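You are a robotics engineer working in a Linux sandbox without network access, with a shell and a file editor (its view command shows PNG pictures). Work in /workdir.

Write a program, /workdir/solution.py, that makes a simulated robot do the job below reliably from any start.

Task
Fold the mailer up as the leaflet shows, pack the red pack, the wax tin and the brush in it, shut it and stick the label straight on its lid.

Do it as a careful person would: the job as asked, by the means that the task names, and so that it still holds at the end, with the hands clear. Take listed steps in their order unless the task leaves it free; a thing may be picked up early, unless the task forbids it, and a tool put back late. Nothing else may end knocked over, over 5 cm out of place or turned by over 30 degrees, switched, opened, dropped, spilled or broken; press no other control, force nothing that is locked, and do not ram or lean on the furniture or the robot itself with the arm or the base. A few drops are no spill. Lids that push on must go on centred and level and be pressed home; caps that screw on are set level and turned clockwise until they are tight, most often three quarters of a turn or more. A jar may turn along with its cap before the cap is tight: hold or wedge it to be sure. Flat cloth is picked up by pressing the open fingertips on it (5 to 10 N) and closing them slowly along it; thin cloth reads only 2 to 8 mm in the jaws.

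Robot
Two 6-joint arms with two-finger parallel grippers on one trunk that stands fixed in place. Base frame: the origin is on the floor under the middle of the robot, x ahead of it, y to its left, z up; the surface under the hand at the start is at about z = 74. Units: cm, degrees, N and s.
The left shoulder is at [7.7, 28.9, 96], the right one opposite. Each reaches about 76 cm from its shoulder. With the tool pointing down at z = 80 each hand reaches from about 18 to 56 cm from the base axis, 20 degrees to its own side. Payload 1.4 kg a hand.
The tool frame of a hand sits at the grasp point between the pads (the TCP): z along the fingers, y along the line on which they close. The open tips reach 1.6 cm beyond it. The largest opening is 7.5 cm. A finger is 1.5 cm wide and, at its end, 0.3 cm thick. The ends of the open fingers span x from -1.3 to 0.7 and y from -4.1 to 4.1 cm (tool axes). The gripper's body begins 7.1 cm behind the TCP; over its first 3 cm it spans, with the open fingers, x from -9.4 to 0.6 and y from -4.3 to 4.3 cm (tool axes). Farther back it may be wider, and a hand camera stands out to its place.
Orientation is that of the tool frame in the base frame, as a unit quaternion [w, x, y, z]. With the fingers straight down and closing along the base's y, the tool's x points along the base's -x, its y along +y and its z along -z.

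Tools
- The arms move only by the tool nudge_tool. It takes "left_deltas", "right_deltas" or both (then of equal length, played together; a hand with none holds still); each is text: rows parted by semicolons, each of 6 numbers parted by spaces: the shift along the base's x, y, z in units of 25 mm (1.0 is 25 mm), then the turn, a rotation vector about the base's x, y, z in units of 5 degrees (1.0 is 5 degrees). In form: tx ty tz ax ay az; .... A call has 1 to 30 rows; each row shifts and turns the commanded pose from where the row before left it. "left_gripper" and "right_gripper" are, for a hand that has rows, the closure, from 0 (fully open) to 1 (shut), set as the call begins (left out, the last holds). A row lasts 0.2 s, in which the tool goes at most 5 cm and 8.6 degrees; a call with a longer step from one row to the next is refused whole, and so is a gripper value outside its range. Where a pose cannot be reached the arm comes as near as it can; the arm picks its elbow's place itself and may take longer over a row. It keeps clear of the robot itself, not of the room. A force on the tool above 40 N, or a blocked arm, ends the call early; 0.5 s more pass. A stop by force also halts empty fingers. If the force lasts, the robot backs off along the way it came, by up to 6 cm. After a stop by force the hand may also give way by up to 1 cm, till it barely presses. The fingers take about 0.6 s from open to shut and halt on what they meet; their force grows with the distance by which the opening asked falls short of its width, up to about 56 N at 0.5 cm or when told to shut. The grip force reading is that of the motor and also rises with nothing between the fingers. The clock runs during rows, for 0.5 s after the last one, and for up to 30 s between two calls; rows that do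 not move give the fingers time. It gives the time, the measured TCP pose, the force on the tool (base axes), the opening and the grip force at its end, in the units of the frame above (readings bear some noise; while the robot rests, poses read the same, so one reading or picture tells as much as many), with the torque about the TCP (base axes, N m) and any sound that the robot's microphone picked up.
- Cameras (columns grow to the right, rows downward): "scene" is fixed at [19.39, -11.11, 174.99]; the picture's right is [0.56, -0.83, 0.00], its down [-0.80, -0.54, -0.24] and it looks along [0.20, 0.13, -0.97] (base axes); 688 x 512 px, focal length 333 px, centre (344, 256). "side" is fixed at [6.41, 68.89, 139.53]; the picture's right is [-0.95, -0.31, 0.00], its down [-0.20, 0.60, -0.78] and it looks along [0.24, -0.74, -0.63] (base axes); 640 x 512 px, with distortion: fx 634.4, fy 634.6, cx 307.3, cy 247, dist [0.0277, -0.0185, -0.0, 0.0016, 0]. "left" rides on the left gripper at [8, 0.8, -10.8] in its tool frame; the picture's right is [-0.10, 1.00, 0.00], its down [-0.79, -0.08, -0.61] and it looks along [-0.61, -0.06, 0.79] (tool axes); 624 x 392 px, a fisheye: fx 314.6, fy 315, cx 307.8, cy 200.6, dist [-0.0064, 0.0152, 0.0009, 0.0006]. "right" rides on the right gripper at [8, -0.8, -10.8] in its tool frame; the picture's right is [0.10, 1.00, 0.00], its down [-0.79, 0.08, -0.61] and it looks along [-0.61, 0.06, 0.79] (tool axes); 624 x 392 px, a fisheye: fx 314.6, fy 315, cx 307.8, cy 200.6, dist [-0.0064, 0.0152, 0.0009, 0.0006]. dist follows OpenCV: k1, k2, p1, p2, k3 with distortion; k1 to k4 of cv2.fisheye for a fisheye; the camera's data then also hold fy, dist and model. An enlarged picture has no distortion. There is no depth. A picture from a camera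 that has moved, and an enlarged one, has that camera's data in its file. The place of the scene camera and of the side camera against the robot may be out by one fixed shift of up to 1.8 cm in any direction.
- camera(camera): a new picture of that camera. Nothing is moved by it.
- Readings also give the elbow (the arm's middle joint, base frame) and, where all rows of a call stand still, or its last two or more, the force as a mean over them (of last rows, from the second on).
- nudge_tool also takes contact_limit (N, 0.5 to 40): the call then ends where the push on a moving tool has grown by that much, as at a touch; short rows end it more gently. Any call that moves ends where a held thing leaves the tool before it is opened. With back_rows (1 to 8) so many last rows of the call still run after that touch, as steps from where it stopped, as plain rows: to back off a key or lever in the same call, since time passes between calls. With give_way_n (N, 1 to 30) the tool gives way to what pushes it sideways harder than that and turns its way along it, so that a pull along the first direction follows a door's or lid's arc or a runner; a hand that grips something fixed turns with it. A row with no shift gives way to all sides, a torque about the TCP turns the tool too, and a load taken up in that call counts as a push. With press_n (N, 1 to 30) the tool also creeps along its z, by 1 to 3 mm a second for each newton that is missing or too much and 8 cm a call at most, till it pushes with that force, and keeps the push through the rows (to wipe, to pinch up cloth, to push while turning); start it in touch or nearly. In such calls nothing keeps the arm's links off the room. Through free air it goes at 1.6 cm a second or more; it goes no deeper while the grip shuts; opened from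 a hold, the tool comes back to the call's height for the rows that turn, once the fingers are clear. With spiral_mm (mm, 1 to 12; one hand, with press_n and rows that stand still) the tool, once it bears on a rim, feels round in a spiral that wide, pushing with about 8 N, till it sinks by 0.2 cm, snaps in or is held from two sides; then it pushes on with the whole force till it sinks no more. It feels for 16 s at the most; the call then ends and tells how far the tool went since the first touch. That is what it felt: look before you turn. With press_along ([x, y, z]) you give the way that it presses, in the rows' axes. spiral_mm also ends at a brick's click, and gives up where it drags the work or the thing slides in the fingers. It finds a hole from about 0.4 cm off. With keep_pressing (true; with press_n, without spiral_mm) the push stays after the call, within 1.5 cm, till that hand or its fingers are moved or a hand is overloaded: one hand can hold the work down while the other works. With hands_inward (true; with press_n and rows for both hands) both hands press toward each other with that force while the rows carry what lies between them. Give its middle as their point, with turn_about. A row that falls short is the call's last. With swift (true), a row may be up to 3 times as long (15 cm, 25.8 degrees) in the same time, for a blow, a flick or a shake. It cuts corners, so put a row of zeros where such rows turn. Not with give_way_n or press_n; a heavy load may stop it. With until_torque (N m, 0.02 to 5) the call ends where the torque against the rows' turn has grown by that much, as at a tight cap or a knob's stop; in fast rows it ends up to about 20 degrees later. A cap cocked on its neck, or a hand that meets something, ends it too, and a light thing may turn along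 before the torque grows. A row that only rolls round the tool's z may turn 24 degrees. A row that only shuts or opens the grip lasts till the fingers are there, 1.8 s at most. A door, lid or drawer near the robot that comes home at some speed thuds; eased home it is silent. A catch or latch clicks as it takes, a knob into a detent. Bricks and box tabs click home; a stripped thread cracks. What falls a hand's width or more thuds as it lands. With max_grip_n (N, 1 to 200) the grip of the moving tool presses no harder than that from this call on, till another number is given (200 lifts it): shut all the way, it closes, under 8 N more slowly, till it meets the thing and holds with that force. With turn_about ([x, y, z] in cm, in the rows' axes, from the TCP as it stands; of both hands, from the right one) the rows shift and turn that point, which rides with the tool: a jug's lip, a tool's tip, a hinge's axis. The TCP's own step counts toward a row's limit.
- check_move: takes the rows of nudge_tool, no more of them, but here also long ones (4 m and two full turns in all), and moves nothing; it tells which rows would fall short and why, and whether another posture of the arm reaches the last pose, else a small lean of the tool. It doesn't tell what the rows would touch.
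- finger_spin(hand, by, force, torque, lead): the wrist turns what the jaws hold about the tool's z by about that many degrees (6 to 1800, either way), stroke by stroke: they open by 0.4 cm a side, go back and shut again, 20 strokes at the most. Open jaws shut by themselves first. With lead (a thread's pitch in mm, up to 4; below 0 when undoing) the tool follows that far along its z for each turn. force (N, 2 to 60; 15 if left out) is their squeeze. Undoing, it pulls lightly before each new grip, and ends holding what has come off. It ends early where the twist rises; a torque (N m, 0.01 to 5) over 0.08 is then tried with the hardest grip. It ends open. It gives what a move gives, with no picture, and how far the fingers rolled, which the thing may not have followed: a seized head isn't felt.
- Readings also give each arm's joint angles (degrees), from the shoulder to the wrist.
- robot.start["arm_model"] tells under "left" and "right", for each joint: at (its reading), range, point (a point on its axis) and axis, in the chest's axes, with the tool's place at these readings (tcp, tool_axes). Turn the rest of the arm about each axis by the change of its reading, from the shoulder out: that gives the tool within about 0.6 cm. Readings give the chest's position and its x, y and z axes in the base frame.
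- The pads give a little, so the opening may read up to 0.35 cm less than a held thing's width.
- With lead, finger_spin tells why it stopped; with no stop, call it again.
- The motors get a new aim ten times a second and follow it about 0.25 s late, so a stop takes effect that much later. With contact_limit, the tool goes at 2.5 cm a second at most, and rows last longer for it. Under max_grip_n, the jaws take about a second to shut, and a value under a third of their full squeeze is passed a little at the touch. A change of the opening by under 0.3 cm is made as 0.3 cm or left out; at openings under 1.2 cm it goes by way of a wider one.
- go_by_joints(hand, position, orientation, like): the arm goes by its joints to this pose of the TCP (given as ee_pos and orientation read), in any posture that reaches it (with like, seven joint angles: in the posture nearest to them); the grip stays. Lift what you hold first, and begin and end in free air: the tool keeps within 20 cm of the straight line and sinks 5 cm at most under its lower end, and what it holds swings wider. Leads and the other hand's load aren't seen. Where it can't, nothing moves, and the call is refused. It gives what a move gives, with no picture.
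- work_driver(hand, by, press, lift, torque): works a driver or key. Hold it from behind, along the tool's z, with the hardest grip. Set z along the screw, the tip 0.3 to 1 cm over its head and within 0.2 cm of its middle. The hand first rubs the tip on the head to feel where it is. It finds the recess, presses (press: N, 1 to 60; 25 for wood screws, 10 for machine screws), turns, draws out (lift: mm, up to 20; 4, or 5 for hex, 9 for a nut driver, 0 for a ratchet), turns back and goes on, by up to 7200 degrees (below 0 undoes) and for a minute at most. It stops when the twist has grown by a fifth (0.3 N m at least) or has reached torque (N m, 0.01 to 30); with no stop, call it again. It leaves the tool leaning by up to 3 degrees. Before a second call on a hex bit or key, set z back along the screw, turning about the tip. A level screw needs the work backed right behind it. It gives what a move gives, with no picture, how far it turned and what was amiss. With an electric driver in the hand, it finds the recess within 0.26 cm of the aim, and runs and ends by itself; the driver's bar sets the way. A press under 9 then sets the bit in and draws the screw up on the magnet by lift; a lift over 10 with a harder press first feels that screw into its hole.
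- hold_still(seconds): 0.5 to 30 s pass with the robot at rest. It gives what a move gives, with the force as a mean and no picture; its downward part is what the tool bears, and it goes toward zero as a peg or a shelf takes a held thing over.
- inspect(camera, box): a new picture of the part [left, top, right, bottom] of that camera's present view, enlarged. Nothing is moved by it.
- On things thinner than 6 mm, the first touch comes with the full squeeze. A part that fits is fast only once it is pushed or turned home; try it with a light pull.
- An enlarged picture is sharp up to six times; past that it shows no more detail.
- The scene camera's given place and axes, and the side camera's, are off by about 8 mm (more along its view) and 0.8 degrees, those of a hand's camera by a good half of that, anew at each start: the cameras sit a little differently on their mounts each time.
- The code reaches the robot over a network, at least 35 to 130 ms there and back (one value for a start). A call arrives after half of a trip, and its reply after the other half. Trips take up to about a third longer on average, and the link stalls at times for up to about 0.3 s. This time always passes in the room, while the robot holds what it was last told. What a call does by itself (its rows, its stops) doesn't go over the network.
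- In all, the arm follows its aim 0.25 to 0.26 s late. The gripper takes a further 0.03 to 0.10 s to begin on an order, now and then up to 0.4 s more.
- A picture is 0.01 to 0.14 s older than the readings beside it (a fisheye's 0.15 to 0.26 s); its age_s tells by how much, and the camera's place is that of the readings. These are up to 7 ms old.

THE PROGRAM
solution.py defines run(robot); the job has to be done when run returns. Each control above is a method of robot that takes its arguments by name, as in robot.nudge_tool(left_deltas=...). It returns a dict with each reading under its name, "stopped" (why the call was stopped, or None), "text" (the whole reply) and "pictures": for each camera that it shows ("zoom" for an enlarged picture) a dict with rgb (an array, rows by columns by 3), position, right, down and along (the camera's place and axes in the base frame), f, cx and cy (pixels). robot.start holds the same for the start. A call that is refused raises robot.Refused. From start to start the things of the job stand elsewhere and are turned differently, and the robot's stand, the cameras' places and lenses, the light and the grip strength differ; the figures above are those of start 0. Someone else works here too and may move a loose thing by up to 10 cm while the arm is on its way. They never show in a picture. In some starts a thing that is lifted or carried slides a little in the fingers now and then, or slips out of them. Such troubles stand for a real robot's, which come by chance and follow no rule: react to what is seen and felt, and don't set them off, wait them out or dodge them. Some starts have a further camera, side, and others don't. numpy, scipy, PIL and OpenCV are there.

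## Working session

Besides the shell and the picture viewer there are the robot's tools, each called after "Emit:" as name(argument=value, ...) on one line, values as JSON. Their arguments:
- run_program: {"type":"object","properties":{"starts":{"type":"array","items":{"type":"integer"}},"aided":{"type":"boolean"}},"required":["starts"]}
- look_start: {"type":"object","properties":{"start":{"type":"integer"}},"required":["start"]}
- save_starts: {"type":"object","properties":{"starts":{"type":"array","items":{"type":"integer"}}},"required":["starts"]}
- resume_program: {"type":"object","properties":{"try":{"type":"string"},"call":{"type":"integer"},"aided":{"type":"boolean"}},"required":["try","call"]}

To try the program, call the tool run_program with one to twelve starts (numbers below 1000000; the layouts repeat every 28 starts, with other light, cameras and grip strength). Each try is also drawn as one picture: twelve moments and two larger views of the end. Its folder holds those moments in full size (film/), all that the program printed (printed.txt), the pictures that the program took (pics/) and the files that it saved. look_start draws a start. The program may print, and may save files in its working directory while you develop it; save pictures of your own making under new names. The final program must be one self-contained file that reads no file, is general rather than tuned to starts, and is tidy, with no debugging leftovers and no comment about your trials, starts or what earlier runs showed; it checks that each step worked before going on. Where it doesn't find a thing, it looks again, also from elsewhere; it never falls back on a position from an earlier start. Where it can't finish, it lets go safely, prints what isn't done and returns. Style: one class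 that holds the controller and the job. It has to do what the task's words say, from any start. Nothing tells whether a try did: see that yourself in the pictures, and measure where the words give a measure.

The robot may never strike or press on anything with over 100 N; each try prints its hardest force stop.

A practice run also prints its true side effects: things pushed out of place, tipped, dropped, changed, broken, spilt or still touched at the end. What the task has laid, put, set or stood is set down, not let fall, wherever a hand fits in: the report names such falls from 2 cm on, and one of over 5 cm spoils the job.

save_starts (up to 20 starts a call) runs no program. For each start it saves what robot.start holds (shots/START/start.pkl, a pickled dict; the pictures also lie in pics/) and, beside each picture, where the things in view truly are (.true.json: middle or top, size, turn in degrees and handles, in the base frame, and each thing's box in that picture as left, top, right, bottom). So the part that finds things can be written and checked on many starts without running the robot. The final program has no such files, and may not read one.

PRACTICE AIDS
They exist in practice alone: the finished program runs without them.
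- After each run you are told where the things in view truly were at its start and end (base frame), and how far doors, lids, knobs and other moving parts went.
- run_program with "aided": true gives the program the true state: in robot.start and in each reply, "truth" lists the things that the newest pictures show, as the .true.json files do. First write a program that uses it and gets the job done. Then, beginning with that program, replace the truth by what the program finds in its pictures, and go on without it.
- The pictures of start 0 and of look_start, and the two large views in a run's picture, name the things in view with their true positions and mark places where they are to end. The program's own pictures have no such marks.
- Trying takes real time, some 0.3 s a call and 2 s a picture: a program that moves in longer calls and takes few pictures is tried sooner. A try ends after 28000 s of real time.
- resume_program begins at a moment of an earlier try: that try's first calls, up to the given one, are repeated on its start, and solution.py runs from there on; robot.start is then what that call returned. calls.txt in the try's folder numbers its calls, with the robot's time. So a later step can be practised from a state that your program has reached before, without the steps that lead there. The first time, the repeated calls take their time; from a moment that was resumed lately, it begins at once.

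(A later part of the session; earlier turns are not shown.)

```bash
cd /workdir/src && cat see.py; cat v3.py; cat v4.py
```

```text
    # Seeing

    def view(self, name, points=None):
        """A new picture of a camera, enlarged around the points if any are given."""
        hidden = [cloud for arm in self.arms.values() for cloud in robot_cover(arm, self.where(arm), arm.name == name)]
        if name in HANDS:
            return make_view(self.robot.camera(camera=name)["pictures"][name], self.camera(self.arms[name]), self.casts[name], hidden)
        if points is None:
            picture = self.robot.camera(camera=name)["pictures"][name]
        else:
            whole = self.robot.start["pictures"][name]
            pixels = project(whole, self.scene_error @ camera_pose(whole), points)
            size = vec(*whole["rgb"].shape[1::-1])
            low = np.clip(pixels.min(0) - 0.05 * whole["f"], 0, size - 60)
            high = np.clip(pixels.max(0) + 0.05 * whole["f"], low + 60, size)
            picture = self.robot.inspect(camera=name, box=[int(x) for x in (*low, *high)])["pictures"]["zoom"]
        return make_view(picture, self.scene_error @ camera_pose(picture), self.casts[name], hidden)

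    def camera(self, arm):
        return self.where(arm) @ shifted(arm.mount, arm.errors[6:12])

    def look(self, *names, guesses=((),)):
        """Measure where the mailer is and how it is folded; the named folds have been worked on, and may be as in one of the guesses."""
        views = [self.view(name, self.mailer_points(self.box)) for name in self.cameras]
        guesses = [{**self.folds, **dict(zip(names, guess))} for guess in guesses]
        place, names = place_of(self.box), ("base", "back wall", *names)
        fit = max((fit_mailer(views, [place], folds, names) for folds in guesses), key=lambda fit: fit.share)
        if fit.share < 0.8:
            places = place + block((0, -5, 5, -10, 10), (0, -5, 5, -10, 10), (0, -20, 20))
            names += ("front wall", "left outer wall", "right outer wall", "lid")
            fit = max(fit, fit_mailer(views, places, guesses[0], names), key=lambda fit: fit.share)
        if fit.share < 0.55 or fit.count < 40:
            raise Trouble("the mailer cannot be made out")
        self.box, self.folds = fit.box, fit.folds
        return fit

    def find_blank(self):
        self.folds = dict.fromkeys(PANELS, 0.0)
        for arm in self.arms.values():
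            arm.errors = ERROR_MEAN
            self.travel(arm, pose((33, 30 * arm.side, 97), lean(arm, 60, 3)), 7.5)
        places = block(np.arange(20, 51, 5), np.arange(-15, 26, 5), np.arange(-40, 41, 20))
        self.box = on_table(*search_mailer([self.view(name) for name in ("scene", *HANDS)], places, self.folds))

    def calibrate(self):
        """Learn the errors of both arms and their cameras from views of the flat blank."""
        self.find_blank()
        sightings, pictures, rims = [], {name: [] for name in HANDS}, mailer_rims({})
        for arm, poses in ((self.left, STUDY_POSES), (self.right, STUDY_POSES), (self.left, STUDY_POSES[1:3])):
            self.park(self.other(arm))
            middle = vec(max(self.box[0, 3], 31), arm.side * max(arm.side * self.box[1, 3], -11), TABLE)
            for x, y, z, *angles in poses:
                try:
                    self.travel(arm, pose(middle + (x, arm.side * y, z), lean(arm, *angles)))
                except Trouble:
                    continue
                view = self.view(arm.name)
                fit = place_camera(view, carry(self.box, rims), 10 if len(pictures[arm.name]) < 2 else 4)
                if fit.count > 50 and fit.share > 0.8:
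                    doubt = 0.1 * np.linalg.inv(fit.weight + 1e-4 * np.eye(6)) + np.diag(np.repeat([0.05, 0.1], 3) ** 2)
                    sightings.append((arm, arm.angles, arm.way, inverse(self.box) @ fit.camera, np.linalg.cholesky(np.linalg.inv(doubt)).T))
                    pictures[arm.name].append(view.picture)
                    if len(pictures[arm.name]) in (1, 2, 3, 6):
                        self.solve_errors(sightings)
            if len(pictures[arm.name]) < 7 or sightings[-1][0] is not arm:
                raise Trouble("the %s camera did not see the mailer well enough" % arm.name)
            arm.tips = find_fingertips(pictures[arm.name], shifted(arm.mount, arm.errors[6:12]))
            misfit = self.solve_errors(sightings)
        self.log('calibrated', misfit, len(sightings))
        if misfit > 2:
            raise Trouble("the views of the mailer do not agree")
        self.calibrate_scene()
        self.park(self.left)
        self.calibrate_scene()

    def calibrate_scene(self):
        rims = carry(self.box, mailer_rims(self.folds))
        view = self.view("scene", rims[:, 0])
        fit = place_camera(view, rims, 2)
        self.log('scene', fit.count, fit.share, fit.terms)
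        if fit.count > 100 and fit.share > 0.8:
            self.scene_error = fit.camera @ inverse(camera_pose(view.picture))
            self.cameras = ("scene", *HANDS)

    def solve_errors(self, sightings):
        loads = [weight_torques(arm, angles) for arm, angles, *_ in sightings]

        def misses(terms):
            box, errors = on_table(*terms[:3]), dict(zip(HANDS, terms[3:].reshape(2, -1)))
            found = [(errors[name] - ERROR_MEAN) / ERROR_SPREAD for name in HANDS]
            mounts = {name: shifted(arm.mount, errors[name][6:12]) for name, arm in self.arms.items()}
            for (arm, angles, way, camera, weight), load in zip(sightings, loads):
                found.append(weight @ difference(true_pose(arm, angles, way, errors[arm.name], load) @ mounts[arm.name], box @ camera))
            for name, arm in self.arms.items():
                if arm.tips is not None:
                    found.append((project(self.robot.start["pictures"][name], mounts[name], FINGER_ENDS) - arm.tips).ravel())
            return np.concatenate(found)

        best = least_squares(misses, np.r_[place_of(self.box), self.left.errors, self.right.errors], loss="soft_l1", f_scale=2, ftol=1e-3)
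        self.box, (self.left.errors, self.right.errors) = on_table(*best.x[:3]), best.x[3:].reshape(2, -1)
        return np.sqrt(np.mean(best.fun ** 2))

    def scan(self, arm):
        """Views of this arm's half of the table, each time from somewhat other places."""
        views, aside = [], pose(next(self.scan_shifts))
        for x, y, yaw in SURVEY_POSES:
            with suppress(Trouble):
                self.travel(arm, pose((x, y * arm.side, 95), lean(arm, yaw, 10)) @ aside, 7.5, max_grip_n=200)
                views.append(self.view(arm.name))
        if self.folds["back wall"] > 80:
            self.hover(arm, carry(self.box, (-1, 0, 3)))
            views.append(self.view(arm.name))
        self.park(arm)
        return views

    def survey(self):
        """Find the label feeder, the leaflet and the things to pack."""
        views = self.scan(self.left) + self.scan(self.right) + [self.view(name) for name in self.cameras[:-2]]
        left = GRID[..., 1] > self.box[1, 3] + 8
        for name in ("label feeder", *ITEMS):
            frame = find_thing(views, name, ~left if name in ITEMS else left & (GRID[..., 0] > 22))
            if frame is not None:
                self.things[name] = frame
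        if "label feeder" not in self.things:
            raise Trouble("the label feeder was not found")
        loose = [self.mailer_points(self.box)] + [carry(self.things[name], solid_points(name)) for name in ITEMS if name in self.things]
        self.bare = (top_view(views, "table", 0) > 0.5) | (KDTree(np.vstack(loose)).query(GRID)[0] < 2)
        self.things["leaflet"] = find_leaflet(views, self.box)
        self.sight_feeder()
        self.park(self.left)

    def hover(self, arm, point):
        """Bring a hand over a point, with its camera on it."""
        obstacles, heading = self.obstacles(arm), heading_of(point - arm.points[0])
        for distance in (11, 17):
            for yaw, pitch in ((0, np.clip(point[0] - 42, 5, 25)), (40, 5), (80, 5), (0, 40), (40, -15), (80, -15)):
                rotation = lean(arm, yaw - arm.side * heading, pitch)
                goal = pose(point - rotation @ (-0.5, 0, distance), rotation)
                angles = self.postures(arm, goal)
                if angles is not None and angles[2] < 140 and room(arm, angles, 7.5, obstacles) > 2:
                    return self.travel(arm, goal, 7.5, max_grip_n=200)

    def has_moved(self, name):
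        """Whether the right hand's camera misses an item at the place where it was seen."""
        frame, share = fit_solid([self.view("right")], name, [place_of(self.things[name])])
        self.log('there', name, round(share, 2), (frame - self.things[name])[:2, 3].round(1))
        return share < 0.12 or np.linalg.norm((frame - self.things[name])[:2, 3]) > 1.2

    def lies_inside(self, name, least):
        """Whether the mailer is folded up and at least so many square centimetres of an item are seen in it."""
        if self.folds["left outer wall"] < 80:
            return False
        views = []
        for v in (-4, 4):
            with suppress(Trouble):
                self.hover(self.right, carry(self.box, (-1, v, 3)))
                views.append(self.view("right"))
        self.park(self.right)
        views += [self.view(camera, self.mailer_points(self.box)) for camera in self.cameras[:-2]]
        inside, opening = (carry(self.box, block((-4.8, 4.8), (-8.2, 8.2), heights)) for heights in ((0, 4), 6))
        self.log('inside', name, [round(area_of(view, name, inside, opening), 1) for view in views])
        return any(area_of(view, name, inside, opening) > least for view in views)

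    def locate(self, name):
        """Look at an item from close by; if it is not there any more, look for it in the mailer and all over the table."""
        arm, least = self.right, 3
        for _ in range(4):
            frame = None
            if name in self.things:
                self.hover(arm, carry(self.things[name], UP))
                frame = find_thing([self.view(arm.name)], name, np.linalg.norm(GRID - self.things[name][:3, 3], axis=-1) < 14)
            if frame is not None and np.hypot(*(frame - self.things[name])[:2, 3]) < 2.5:
                self.things[name] = frame
                return
            self.log('MISSED', name)
            self.things.pop(name, None)
            if self.lies_inside(name, least):
                self.things[name] = self.box
                return
            if frame is None:
                frame = find_thing(self.scan(arm) + [self.view(camera) for camera in self.cameras[:-2]], name, True)
            if frame is None:
                least = 1.2
            else:
                self.things[name] = frame
        raise Trouble("the %s was not found" % name)

    def locate_items(self, but=None):
        """Make sure of the items on the table before anything is put among them."""
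        for name in ITEMS:
            if name in self.things and name != but:
                with suppress(Trouble):
                    self.locate(name)
import sys,glob
from PIL import Image, ImageDraw
a=sys.argv[1].split('_'); d=glob.glob('/workdir/runs/%03d_start%s'%(int(a[0]),a[1]))[0]
n=int(sys.argv[2]); k=float(sys.argv[3]); fs=[glob.glob(d+'/pics/%03d_*.png'%int(x))[0] for x in sys.argv[4:]]
w,h=int(624*k),int(392*k)
W=Image.new('RGB',(w*n,h*((len(fs)+n-1)//n)))
for i,f in enumerate(fs):
    m=Image.open(f).convert('RGB'); m.thumbnail((w,h)); ImageDraw.Draw(m).text((5,5),f.split('/')[-1],fill=(255,255,0)); W.paste(m,(w*(i%n),h*(i//n)))
W.save('/workdir/tmp/a.png')
import sys,glob,numpy as np
from PIL import Image, ImageDraw
ds=sorted(glob.glob('/workdir/runs/%03d_start*'%int(sys.argv[1])))
w,h=400,300
A=Image.new('RGB',(w*4,h*3)); B=A.copy()
for i,d in enumerate(ds):
    fs=sorted(glob.glob(d+'/pics/*_zoom.png'),key=lambda f:int(f.split('/')[-1].split('_')[0]))
    S=[]
    for f in fs[-24:]:
        a=np.asarray(Image.open(f).convert('RGB').resize((200,150))).astype(int)[25:125,40:160]
        S.append((((a[...,0]>1.9*a[...,1])&(a[...,0]>80)).sum(),f))
    red=[f for s,f in S if s>8]
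    f=red[min(2,len(red)-1)] if red else fs[-14]
    for W,g in ((A,f),(B,sorted(glob.glob(d+'/pics/*.png'),key=lambda f:int(f.split('/')[-1].split('_')[0]))[-1])):
        m=Image.open(g).convert('RGB'); m.thumbnail((w,h)); ImageDraw.Draw(m).text((5,5),d[-3:]+' '+g.split('/')[-1],fill=(255,255,0)); W.paste(m,(w*(i%4),h*(i//4)))
    print(d[-3:],open(d+'/printed.txt').read().strip())
A.save('/workdir/tmp/a.png'); B.save('/workdir/tmp/b.png')
```

View /workdir/tmp/a.png

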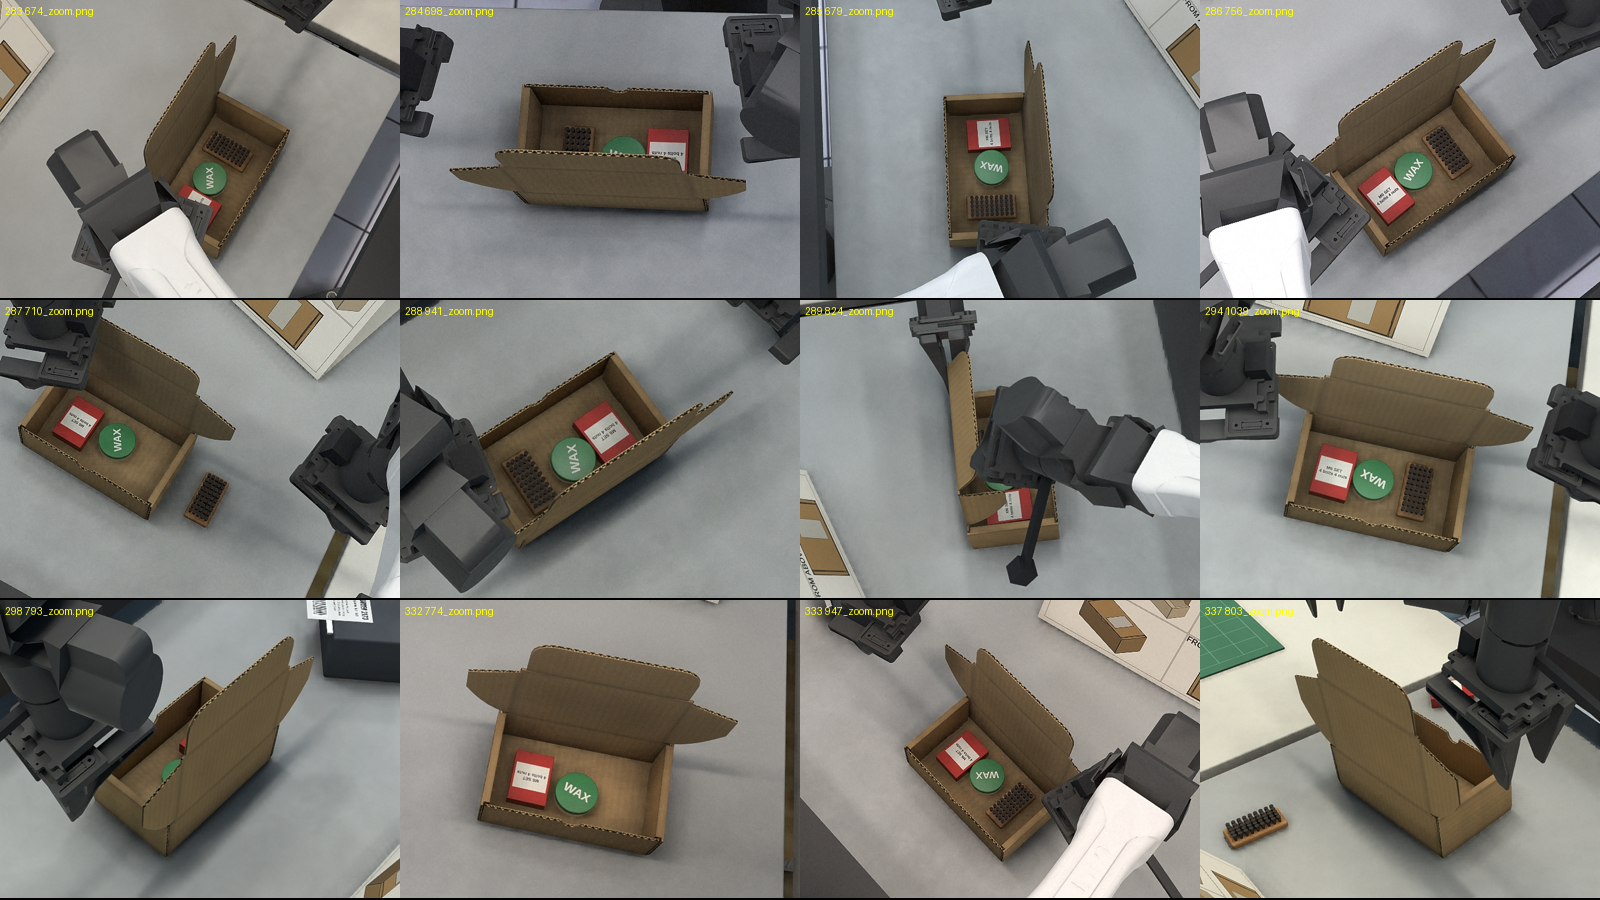

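View /workdir/tmp/b.png

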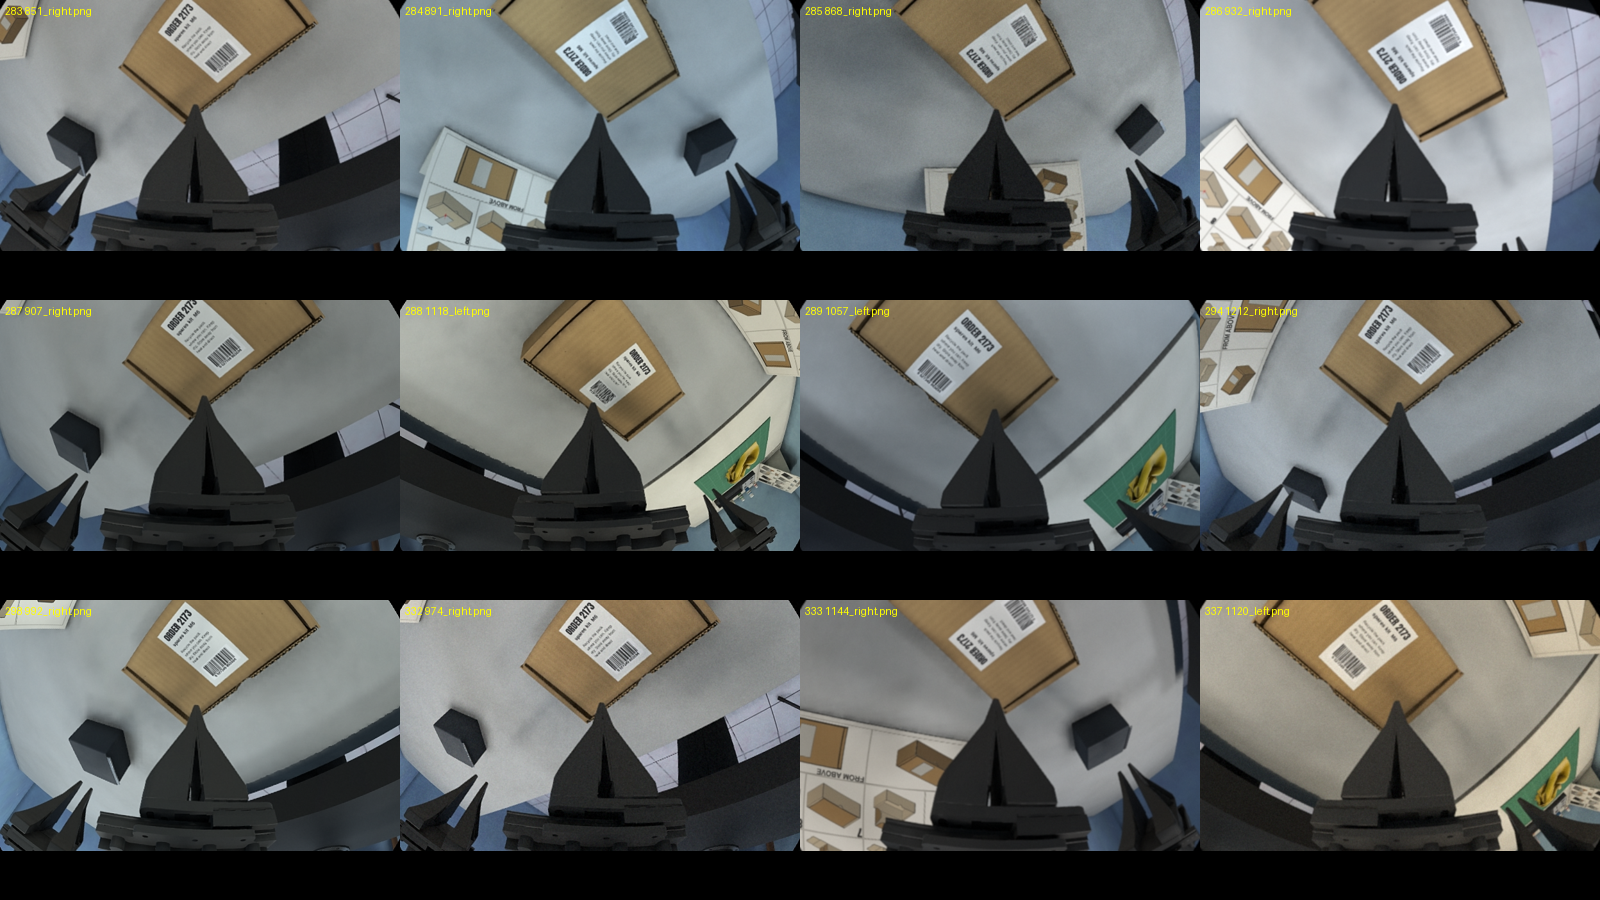

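```bash
cd /workdir/src && ls /workdir/runs/161_start287/pics | grep png | sort -n | awk -F_ '$1>630 && $1<730' | tr '\n' ' '; echo; awk '$1+0>=670 && $1+0<=712' /workdir/runs/161_start287/calls.txt | cut -c1-220
```

```text
631_right.png 634_right.png 636_right.png 638_right.png 640_right.png 642_scene.png 644_right.png 647_right.png 663_zoom.png 664_left.png 665_right.png 668_right.png 670_right.png 686_zoom.png 687_left.png 688_right.png 691_right.png 694_right.png 710_zoom.png 711_left.png 712_right.png 
670 1203.4 s go_by_joints
671 1205.2 s nudge_tool
672 1206.8 s nudge_tool
673 1209.4 s nudge_tool
674 1212.6 s nudge_tool
675 1212.7 s inspect
676 1212.8 s camera
677 1212.8 s camera
678 1216.6 s nudge_tool
679 1218.4 s nudge_tool
680 1219.6 s nudge_tool
681 1221.3 s nudge_tool
682 1222.9 s nudge_tool
683 1226.6 s nudge_tool
684 1230.4 s nudge_tool
685 1233.4 s nudge_tool
686 1235.2 s nudge_tool
687 1237.1 s nudge_tool
688 1239.1 s nudge_tool
689 1239.9 s go_by_joints
690 1242.0 s nudge_tool
691 1243.6 s nudge_tool
692 1246.4 s nudge_tool
693 1249.7 s nudge_tool
694 1249.7 s inspect
695 1249.8 s camera
696 1249.9 s camera
697 1251.8 s nudge_tool
698 1253.2 s nudge_tool
699 1253.2 s inspect
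700 1253.3 s camera
701 1253.4 s camera
702 1257.2 s nudge_tool
703 1258.8 s nudge_tool
704 1260.0 s nudge_tool
705 1261.8 s nudge_tool
706 1263.3 s nudge_tool
707 1267.2 s nudge_tool
708 1271.0 s nudge_tool
709 1274.1 s nudge_tool
710 1275.9 s nudge_tool
711 1277.3 s nudge_tool
712 1281.3 s nudge_tool
```

```bash
cd /workdir/src && cat finish.py
```

```text
    # Shutting and labelling

    def hold_tuck(self, arm):
        """Take the tuck flap, and hold the lid upright and the mailer down."""
        def spot(u, z):
            return self.at((u, arm.side * 4.5, z), lean(arm, 90, 35))

        u = carry(panel_frame("tuck flap", self.folds), (26.5, 0, 0))[0]
        self.travel(arm, spot(u, 25), 5, max_grip_n=200, within=0.25)
        self.go(arm, spot(u, 19.8))
        self.go(arm, spot(5.65, 19.8), grip=2)
        self.jaws(arm, 0)
        self.held(arm, 0.1, 0.7)
        self.go(arm, spot(5.65, 19.6), 3, 7)
        self.folds.update({"lid": 0, "tuck flap": 0})

    def wing_spot(self, arm, u, v):
        return self.at((u, arm.side * v, 11.8), lean(arm, 90, 60 - 6 * arm.side), (-0.5, -arm.side * 2.7, 1.55))

    def pinch_wing(self, arm):
        """Wrap a wing of the upright lid around with one finger, and pinch it to the lid."""
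        self.travel(arm, self.wing_spot(arm, 8.5, 12), 5.4, max_grip_n=200, within=0.3)
        self.go(arm, [self.wing_spot(arm, *point) for point in ((4.5, 12), (2.1, 11.3), (1.5, 9), (2, 7.2), (2.9, 6.3))], 5)
        self.jaws(arm, 0, 40)
        self.held(arm, 0.38, 1.3)
        self.folds[arm.name + " lid wing"] = 170

    def leave_wing(self, arm):
        self.jaws(arm, 5.4)
        self.go(arm, [self.wing_spot(arm, 2.5, 8.5), self.wing_spot(arm, 2.5, 12)], 8)
        self.folds[arm.name + " lid wing"] = 92

    def crease_tuck(self, arm):
        grasp = inverse(self.box) @ self.aimed(arm)

        def spot(tilt):
            return self.box @ about(vec(5.65, 0, 17.1), (0, -tilt, 0)) @ grasp

        top = self.reach_of(arm, spot, range(20, 66, 3))
        self.go(arm, [spot(tilt) for tilt in np.linspace(0, top, 8)], 6)
        self.peek('bent %d' % top)
        self.go(arm, [spot(tilt) for tilt in np.linspace(top, top / 2, 4)], 8)
        self.let_go(arm, 3, 5)

    def tuck_in(self):
        """The right hand leads the lid down by its edge; the left bends the flap under, so that it enters behind the front wall."""
        arm, other = self.left, self.right
        grasp, places = inverse(self.box) @ self.aimed(other), np.linspace(place_of(self.box), self.make_room("tuck"), 9)

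        def hold(lid, place=places[-1]):
            return on_table(*place) @ about(vec(5.65, 0, LID), (0, -lid, 0)) @ grasp

        def flap(lower, tuck):
            frame = self.box @ panel_frame("tuck flap", {"back wall": 90, "lid": self.folds["lid"] + self.folds["back wall"] - 90 + lower, "tuck flap": tuck})
            rotation = self.box[:3, :3] @ lean(arm, 90, 36, -tuck / 12)
            return tip_at(carry(frame, (26, 1.5, 0)), rotation, vec(0.3, -3.5, 1.55)), frame[:3, :3] @ vec(0.3, 0, 2 + tuck / 40)

        def bend(*lowered):
            self.go(other, hold(52), 5, 3)
            self.folds["lid"] = 50
            self.look("lid", "tuck flap")
            self.travel(arm, flap(0, self.folds["tuck flap"] - 25)[0], 7, max_grip_n=200, within=0.25)
            for lower, tuck in [*product([0], np.linspace(self.folds["tuck flap"] + 10, 112, 5)), *product(lowered, [112])]:
                spot, push = flap(lower, tuck)
                self.move({arm.name: spot, other.name: hold(52 + 1.15 * lower)}, 3, {arm.name: push, other.name: -push * (1, 1, 0.5)}, rest=1)
                if tuck > 111: self.peek('l%d %s' % (lower, (self.where(arm) - spot)[:3, 3].round(1)))
            self.move({arm.name: self.at((-0.5, 1.5, 14.5 - lower / 6), lean(arm, 90, 36), (0.3, 3.5, 1.55)), other.name: self.aimed(other)}, 4)
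            self.folds.update({"lid": self.folds["lid"] + lower, "tuck flap": 60 + 2 * lower})
            self.travel(arm, self.at((-5, 16, 15), lean(arm, 90, 30)))

        self.stand_by(arm)
        self.go(other, [hold(*stage) for stage in zip(np.linspace(0, 52, 9), places)], 5, 3)
        for lowered in [()] + [(6, 12, 18)] * 4:
            self.held(other, 0.38, 1.3)
            try:
                bend(*lowered)
                self.look("tuck flap")
            except Trouble:
                self.stand_by(arm)
                continue
            if lowered and self.folds["tuck flap"] > 82 and self.folds["base"] < 5:
                break
        else:
            raise Trouble("the tuck flap does not go in")
        self.folds["lid"] = 66
        self.touch_lid(5)
        self.let_go(other, 1.8, 7)
        self.folds["right lid wing"] = 100
        self.go(arm, self.lid_spot(0), 4, 8)
        self.folds.update({"lid": 90, "tuck flap": 88})
        self.rise(arm, 1.5)

    def lid_spot(self, height):
        return self.at((-2.5, 2, LID + 0.15 + height), lean(self.left, 90, 36), (0.3, 0, 1.55))

    def touch_lid(self, force):
        height = 8.15 * np.tan(np.radians(90 - max(self.folds["lid"], 55)))
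        self.travel(self.left, self.lid_spot(height + 1.5), 0, max_grip_n=200)
        self.go(self.left, self.lid_spot(height), 3, force)

    def press_lid(self):
        """Press the lid home; the fingertips feel whether it is down, the cameras see whether it springs up again."""
        self.touch_lid(3)
        self.go(self.left, self.lid_spot(0), 4, 14)
        gap = carry(inverse(self.box) @ self.where(self.left), (0.3, 0, 1.55))[2] - LID
        self.log('gap', gap)
        self.rise(self.left, 4)
        self.overlook("lid")
        if gap > 0.8 or self.folds["lid"] < 66:
            raise Trouble("the lid is not shut")
        self.folds["lid"] = 90
        self.look()

    def shut(self):
        def left_wing():
            self.hold_tuck(self.right)
            self.pinch_wing(self.left)
            self.leave_wing(self.left)
            self.let_go(self.right, 4, up=6)
            self.stand_by(self.left)
            self.stand_by(self.right)

        def right_wing():
            self.overlook("lid", "tuck flap")
            self.hold_tuck(self.left)
            self.pinch_wing(self.right)
            self.go(self.right, self.aimed(self.right), press=4)

        self.overlook("lid", "tuck flap")
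        self.insist("left lid wing", 62, left_wing, 4, "lid", "tuck flap", "left lid wing")
        self.folds["left lid wing"] = 96
        self.retry(right_wing, 4)
        self.crease_tuck(self.left)
        self.look("tuck flap")
        self.tuck_in()
        self.retry(self.press_lid)

    def reaches(self, arm, tool, width, across=np.inf, spare=0.5):
        """Whether an arm gets to a pose with room to spare, and with its links no farther than `across` on the other arm's side."""
        gap = min(clearance(arm.side, tool, width, CHEST), hand_corners(arm.side, tool, width)[:, 2].min() - TABLE)
        angles = self.postures(arm, tool, 0.05) if gap > spare else None
        return angles is not None and angles[2] < 149 and (-arm.side * arm_balls(arm, angles)[:, 1]).max() < across

    def hook_spots(self, angles, width, *points):
        """Poses that put the lower fingertip at points along and above the label on its feeder."""
        seat, tip = self.things["label feeder"] @ LABEL_SEAT, TIP - (0, angles[2] * width / 2, 0)
        return [seat @ tip_at((u, 0, z), label_hold(*angles), tip) for u, z in points]

    def plan_label(self):
        """The handiest way to take the label and lay it on the lid: the hand, its two orientations and the mailer's place."""
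        feeder = carry(self.things["label feeder"], solid_points("label feeder"))
        places, lid = [place_of(self.box)] + [vec(42, -5, yaw) for yaw in (0, -14, -24, -34, -44)], block(range(-6, 7), range(-10, 11), LID)

        @lru_cache(None)
        def takes(name, spare, *angles):
            arm, wide = self.arms[name], LABEL_DIPS[angles[0]]
            tools = self.hook_spots(angles, wide, (-5.1, -1.4), (-3.7, -1.4)) + self.hook_spots(angles, 0, (-3.1, 0.2), (-1, 5))
            return all(clearance(arm.side, tool, width, feeder, 2) > 0.2 and self.reaches(arm, tool, width, spare=spare)
                       for tool, width in zip(tools, (wide, wide, 0, 0)))

        @lru_cache(None)
        def lays(name, index, *angles):
            arm, tools = self.arms[name], [tip_at((u, 0, LID + z), label_hold(*angles)) for u, z in ((-2.8, 0.9), (-6, 2.5), (0, 7))]
            boxes = [on_table(*places[index] + (0, 0, yaw)) for yaw in ((5, -5) if index else (0,))]
            return (clearance(arm.side, tools[0], 1.4, lid, 2) > 0.3
                    and all(self.reaches(arm, box @ tool, 1.4, 11) for box in boxes for tool in tools))

        options = product((("left", 1), ("left", -1), ("right", -1)), np.arange(-60, 61, 7.5), LABEL_DIPS, (40, 54, 68, 76), range(len(places)))
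        costs = {(name, flip, skew, take, lay, index): (skew / 20 + self.arms[name].side / 2) ** 2 + ((take - 45) / 14) ** 2 + lay / 14 + 2 * np.sqrt(index)
                 for (name, flip), skew, take, lay, index in options}
        for spare, (name, flip, skew, take, lay, index) in product((0.5, 0, -0.6), sorted(costs, key=costs.get)):
            if takes(name, spare, take, skew, flip) and lays(name, index, lay, skew, flip):
                self.log('label plan', name, flip, skew, take, lay, places[index])
                return self.arms[name], (take, skew, flip), (lay, skew, flip), places[index]
        raise Trouble("the label cannot be reached")

    def take_label(self, arm, angles):
        """Lift the label's free end with one finger, close the other on it and peel it off."""
        seat, spots, wide = self.things["label feeder"] @ LABEL_SEAT, partial(self.hook_spots, angles), LABEL_DIPS[angles[0]]
        for depth in (1.4, 1.8, 1.1):
            self.travel(arm, *spots(wide, (-5.3, 1.5)), wide, max_grip_n=200, within=0.2)
            self.go(arm, spots(wide, (-5.1, -depth)), 4, within=0.2)
            self.peek('under')
            self.go(arm, spots(wide, (-3.7, -depth), (-3.1, 0.2)), 2, rest=0)
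            for width in np.linspace(wide, 0, int(wide) + 1)[1:]:
                self.go(arm, spots(width, (-3.1, 0.2)), 1, grip=width, rest=1)
            self.jaws(arm, 0)
            self.peek('pinched')
            self.go(arm, spots(0, (-2.6, 2), (-1, 5)), 3, rest=0)
            with suppress(Trouble):
                self.go(arm, spots(0, (0, 7.5)), 3, rest=0)
                self.go(arm, spots(0, (1, 10)), 3)
            self.peek('peeled')
            view = self.view(arm.name)
            if covered(evidence(view, "label"), solid_mask(view, carry(seat, block((-1, 4), (-2.5, 2.5), 0)))) <= 0:
                return
        raise Trouble("the label does not come off the feeder")

    def dab_spot(self, arm, u, height):
        return self.at((u, 0, LID + height), turn((0, 15, 0)) @ lean(arm, 80, 30), (0.3, 0, 1.55))

    def sight_label(self, arm):
        """With this hand's camera over the lid, find the label's place on it, or None."""
        lens, frame, obstacles, options = vec(8, 0, -10.8), self.box @ pose(LID * UP), self.obstacles(arm), []
        for aside, angles in product((0, 4, 8, 14), block((50, 75, 100, 125), (-25, -15, -5, 5), (0, 15, -15))):
            goal = self.at((0, arm.side * aside, LID + 19), lean(arm, *angles), lens)
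            options.append((np.arccos(unit(carry(inverse(goal), frame[:3, 3]) - lens) @ vec(-0.3, 0, 0.95)) + aside / 30, goal))
        for _, goal in sorted(options, key=lambda option: option[0]):
            angles = self.postures(arm, goal, 0.1)
            if angles is not None and room(arm, angles, 1, obstacles) > 1.3:
                self.travel(arm, goal, 0, max_grip_n=200)
                break
        view = self.view(arm.name)
        fit = place_camera(view, carry(self.box, mailer_rims(self.folds)), 2)
        if fit.count > 40 and fit.share > 0.8:
            view.camera = fit.camera
        seen = find_label([view], frame)
        if seen is None:
            seen = find_label([self.view(name, self.mailer_points(self.box)) for name in self.cameras[:-2]], frame)
        return None if seen is None else place_of(inverse(frame) @ seen)

    def fetch_label(self):
        """Set the mailer right for the label and peel that off; gives the hand and its orientation over the lid."""
        self.sight_feeder()
        for _ in range(4):
            arm, take, lay, place = self.plan_label()
            if np.allclose(place, place_of(self.box)):
                break
            self.slide(place)
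        self.park(self.right)
        if arm is self.right:
            self.travel(self.left, pose((16, 62, 102), lean(self.left, -60, 5)))
        self.take_label(arm, take)
        return arm, lay

    def lay_label(self, arm, dip, skew, flip):
        """Set the label straight over the lid and lay it down, far end first; the other hand holds that end while this one lets go."""
        other, shift = self.other(arm), vec(0.4, 0, 0)
        arc = [vec(4.25, 0) + 7.3 * cos_sin(180 - angle) for angle in np.linspace(dip, 6, 5)]

        def spot(u, z):
            return self.at(shift + (u, 0, LID + z), label_hold(dip, skew, flip))

        self.travel(arm, spot(*arc[0] + (0, 5)), extra=2)
        for step in (partial(self.stand_by, other), self.look):
            with suppress(Trouble):
                step()
        for _ in range(3):
            self.go(arm, spot(*arc[0] + (0, 2.4)), 4, within=0.15)
            frame = self.box @ pose(shift + (4.25, 0, LID + 2.4), turn((0, dip, 0))) @ pose((-4.25, 0, 0))
            views = [self.view(name, self.mailer_points(self.box)) for name in self.cameras[:-2]]
            seen = find_label([view for view in views if unit((view.camera - frame)[:3, 3]) @ frame[:3, 2] > 0.45], frame)
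            if seen is None:
                break
            twist = place_of(inverse(frame) @ seen)[2]
            self.log('air', twist, carry(inverse(self.box) @ seen, (4.25, 0, 0)))
            if abs(twist) < 4.5:
                shift[1] -= np.clip(carry(inverse(self.box) @ seen, (4.25, 0, 0))[1], -2, 2)
                break
            skew -= 0.7 * twist
        with suppress(Trouble):
            self.go(arm, spot(*arc[0] + (0, 2)), 4, within=0.15)
            self.go(arm, [spot(*point) for point in arc], 3)
            self.travel(other, self.dab_spot(other, 3.1, 3), 0, max_grip_n=200, within=0.2)
            self.go(other, self.dab_spot(other, 3.1, 0), 3, 6)
        self.jaws(arm, 1.4)
        with suppress(Trouble):
            self.go(arm, [spot(-4, 1.4), spot(-5.2, 1.8), spot(-6, 2.5)], 2)
            self.go(arm, spot(-8, 3.2), 2)
        self.peek('left it')

    def rub_label(self, arm):
        """Press the label on from end to end; gives its place on the lid, or None."""
        self.rise(arm, 3)
        self.stand_by(arm)
        self.overlook()
        self.travel(arm, self.dab_spot(arm, 2, 2), 0, max_grip_n=200)
        for u in (2, 0.6, -0.8, -2.2, -3.5):
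            self.go(arm, self.dab_spot(arm, u, 1.2), rest=0)
            self.go(arm, self.dab_spot(arm, u, 0), 3, 6)
            self.rise(arm, 1)
        return self.sight_label(arm)

    def sight_feeder(self):
        for _ in range(3):
            known = self.things["label feeder"]
            self.hover(self.left, (known @ LABEL_SEAT)[:3, 3])
            view = self.view("left")
            self.things["label feeder"] = fit_solid([view], "label feeder", place_of(known) + block((0, -5, 5), (0, -5, 5), 0))[0]
            if np.linalg.norm((known - self.things["label feeder"])[:2, 3]) < 2:
                break

    def label(self):
        for _ in range(4):
            arm, angles = self.retry(self.fetch_label)
            self.lay_label(arm, *angles)
            place = self.retry(partial(self.rub_label, self.other(arm)))
            self.log('label', place, self.truth.get('label', {}).get('yaw', 0) - self.truth.get('mailer', {}).get('yaw', 0))
            if place is not None:
                break
        if place is None or np.any(np.abs(place) > (1.6, 6, 8)):
            raise Trouble("the label does not lie straight on the lid")

    def run(self):
        steps = (("measuring the blank", partial(self.retry, self.calibrate)), ("finding the things", partial(self.retry, self.survey)),
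                 ("folding the mailer", self.fold_up), ("packing it", self.pack), ("shutting it", self.shut), ("labelling it", self.label))
        for index, (_, step) in enumerate(steps):
            try:
                step()
                self.log('DONE', _); self.save()
            except (Trouble, ValueError, self.robot.Refused) as trouble:
                print("Stopped: %s. Not done: %s." % (trouble, ", ".join(name for name, _ in steps[index:])))
                self.withdraw()
                break
        for arm in self.arms.values():
            with suppress(Trouble):
                self.park(arm)
```

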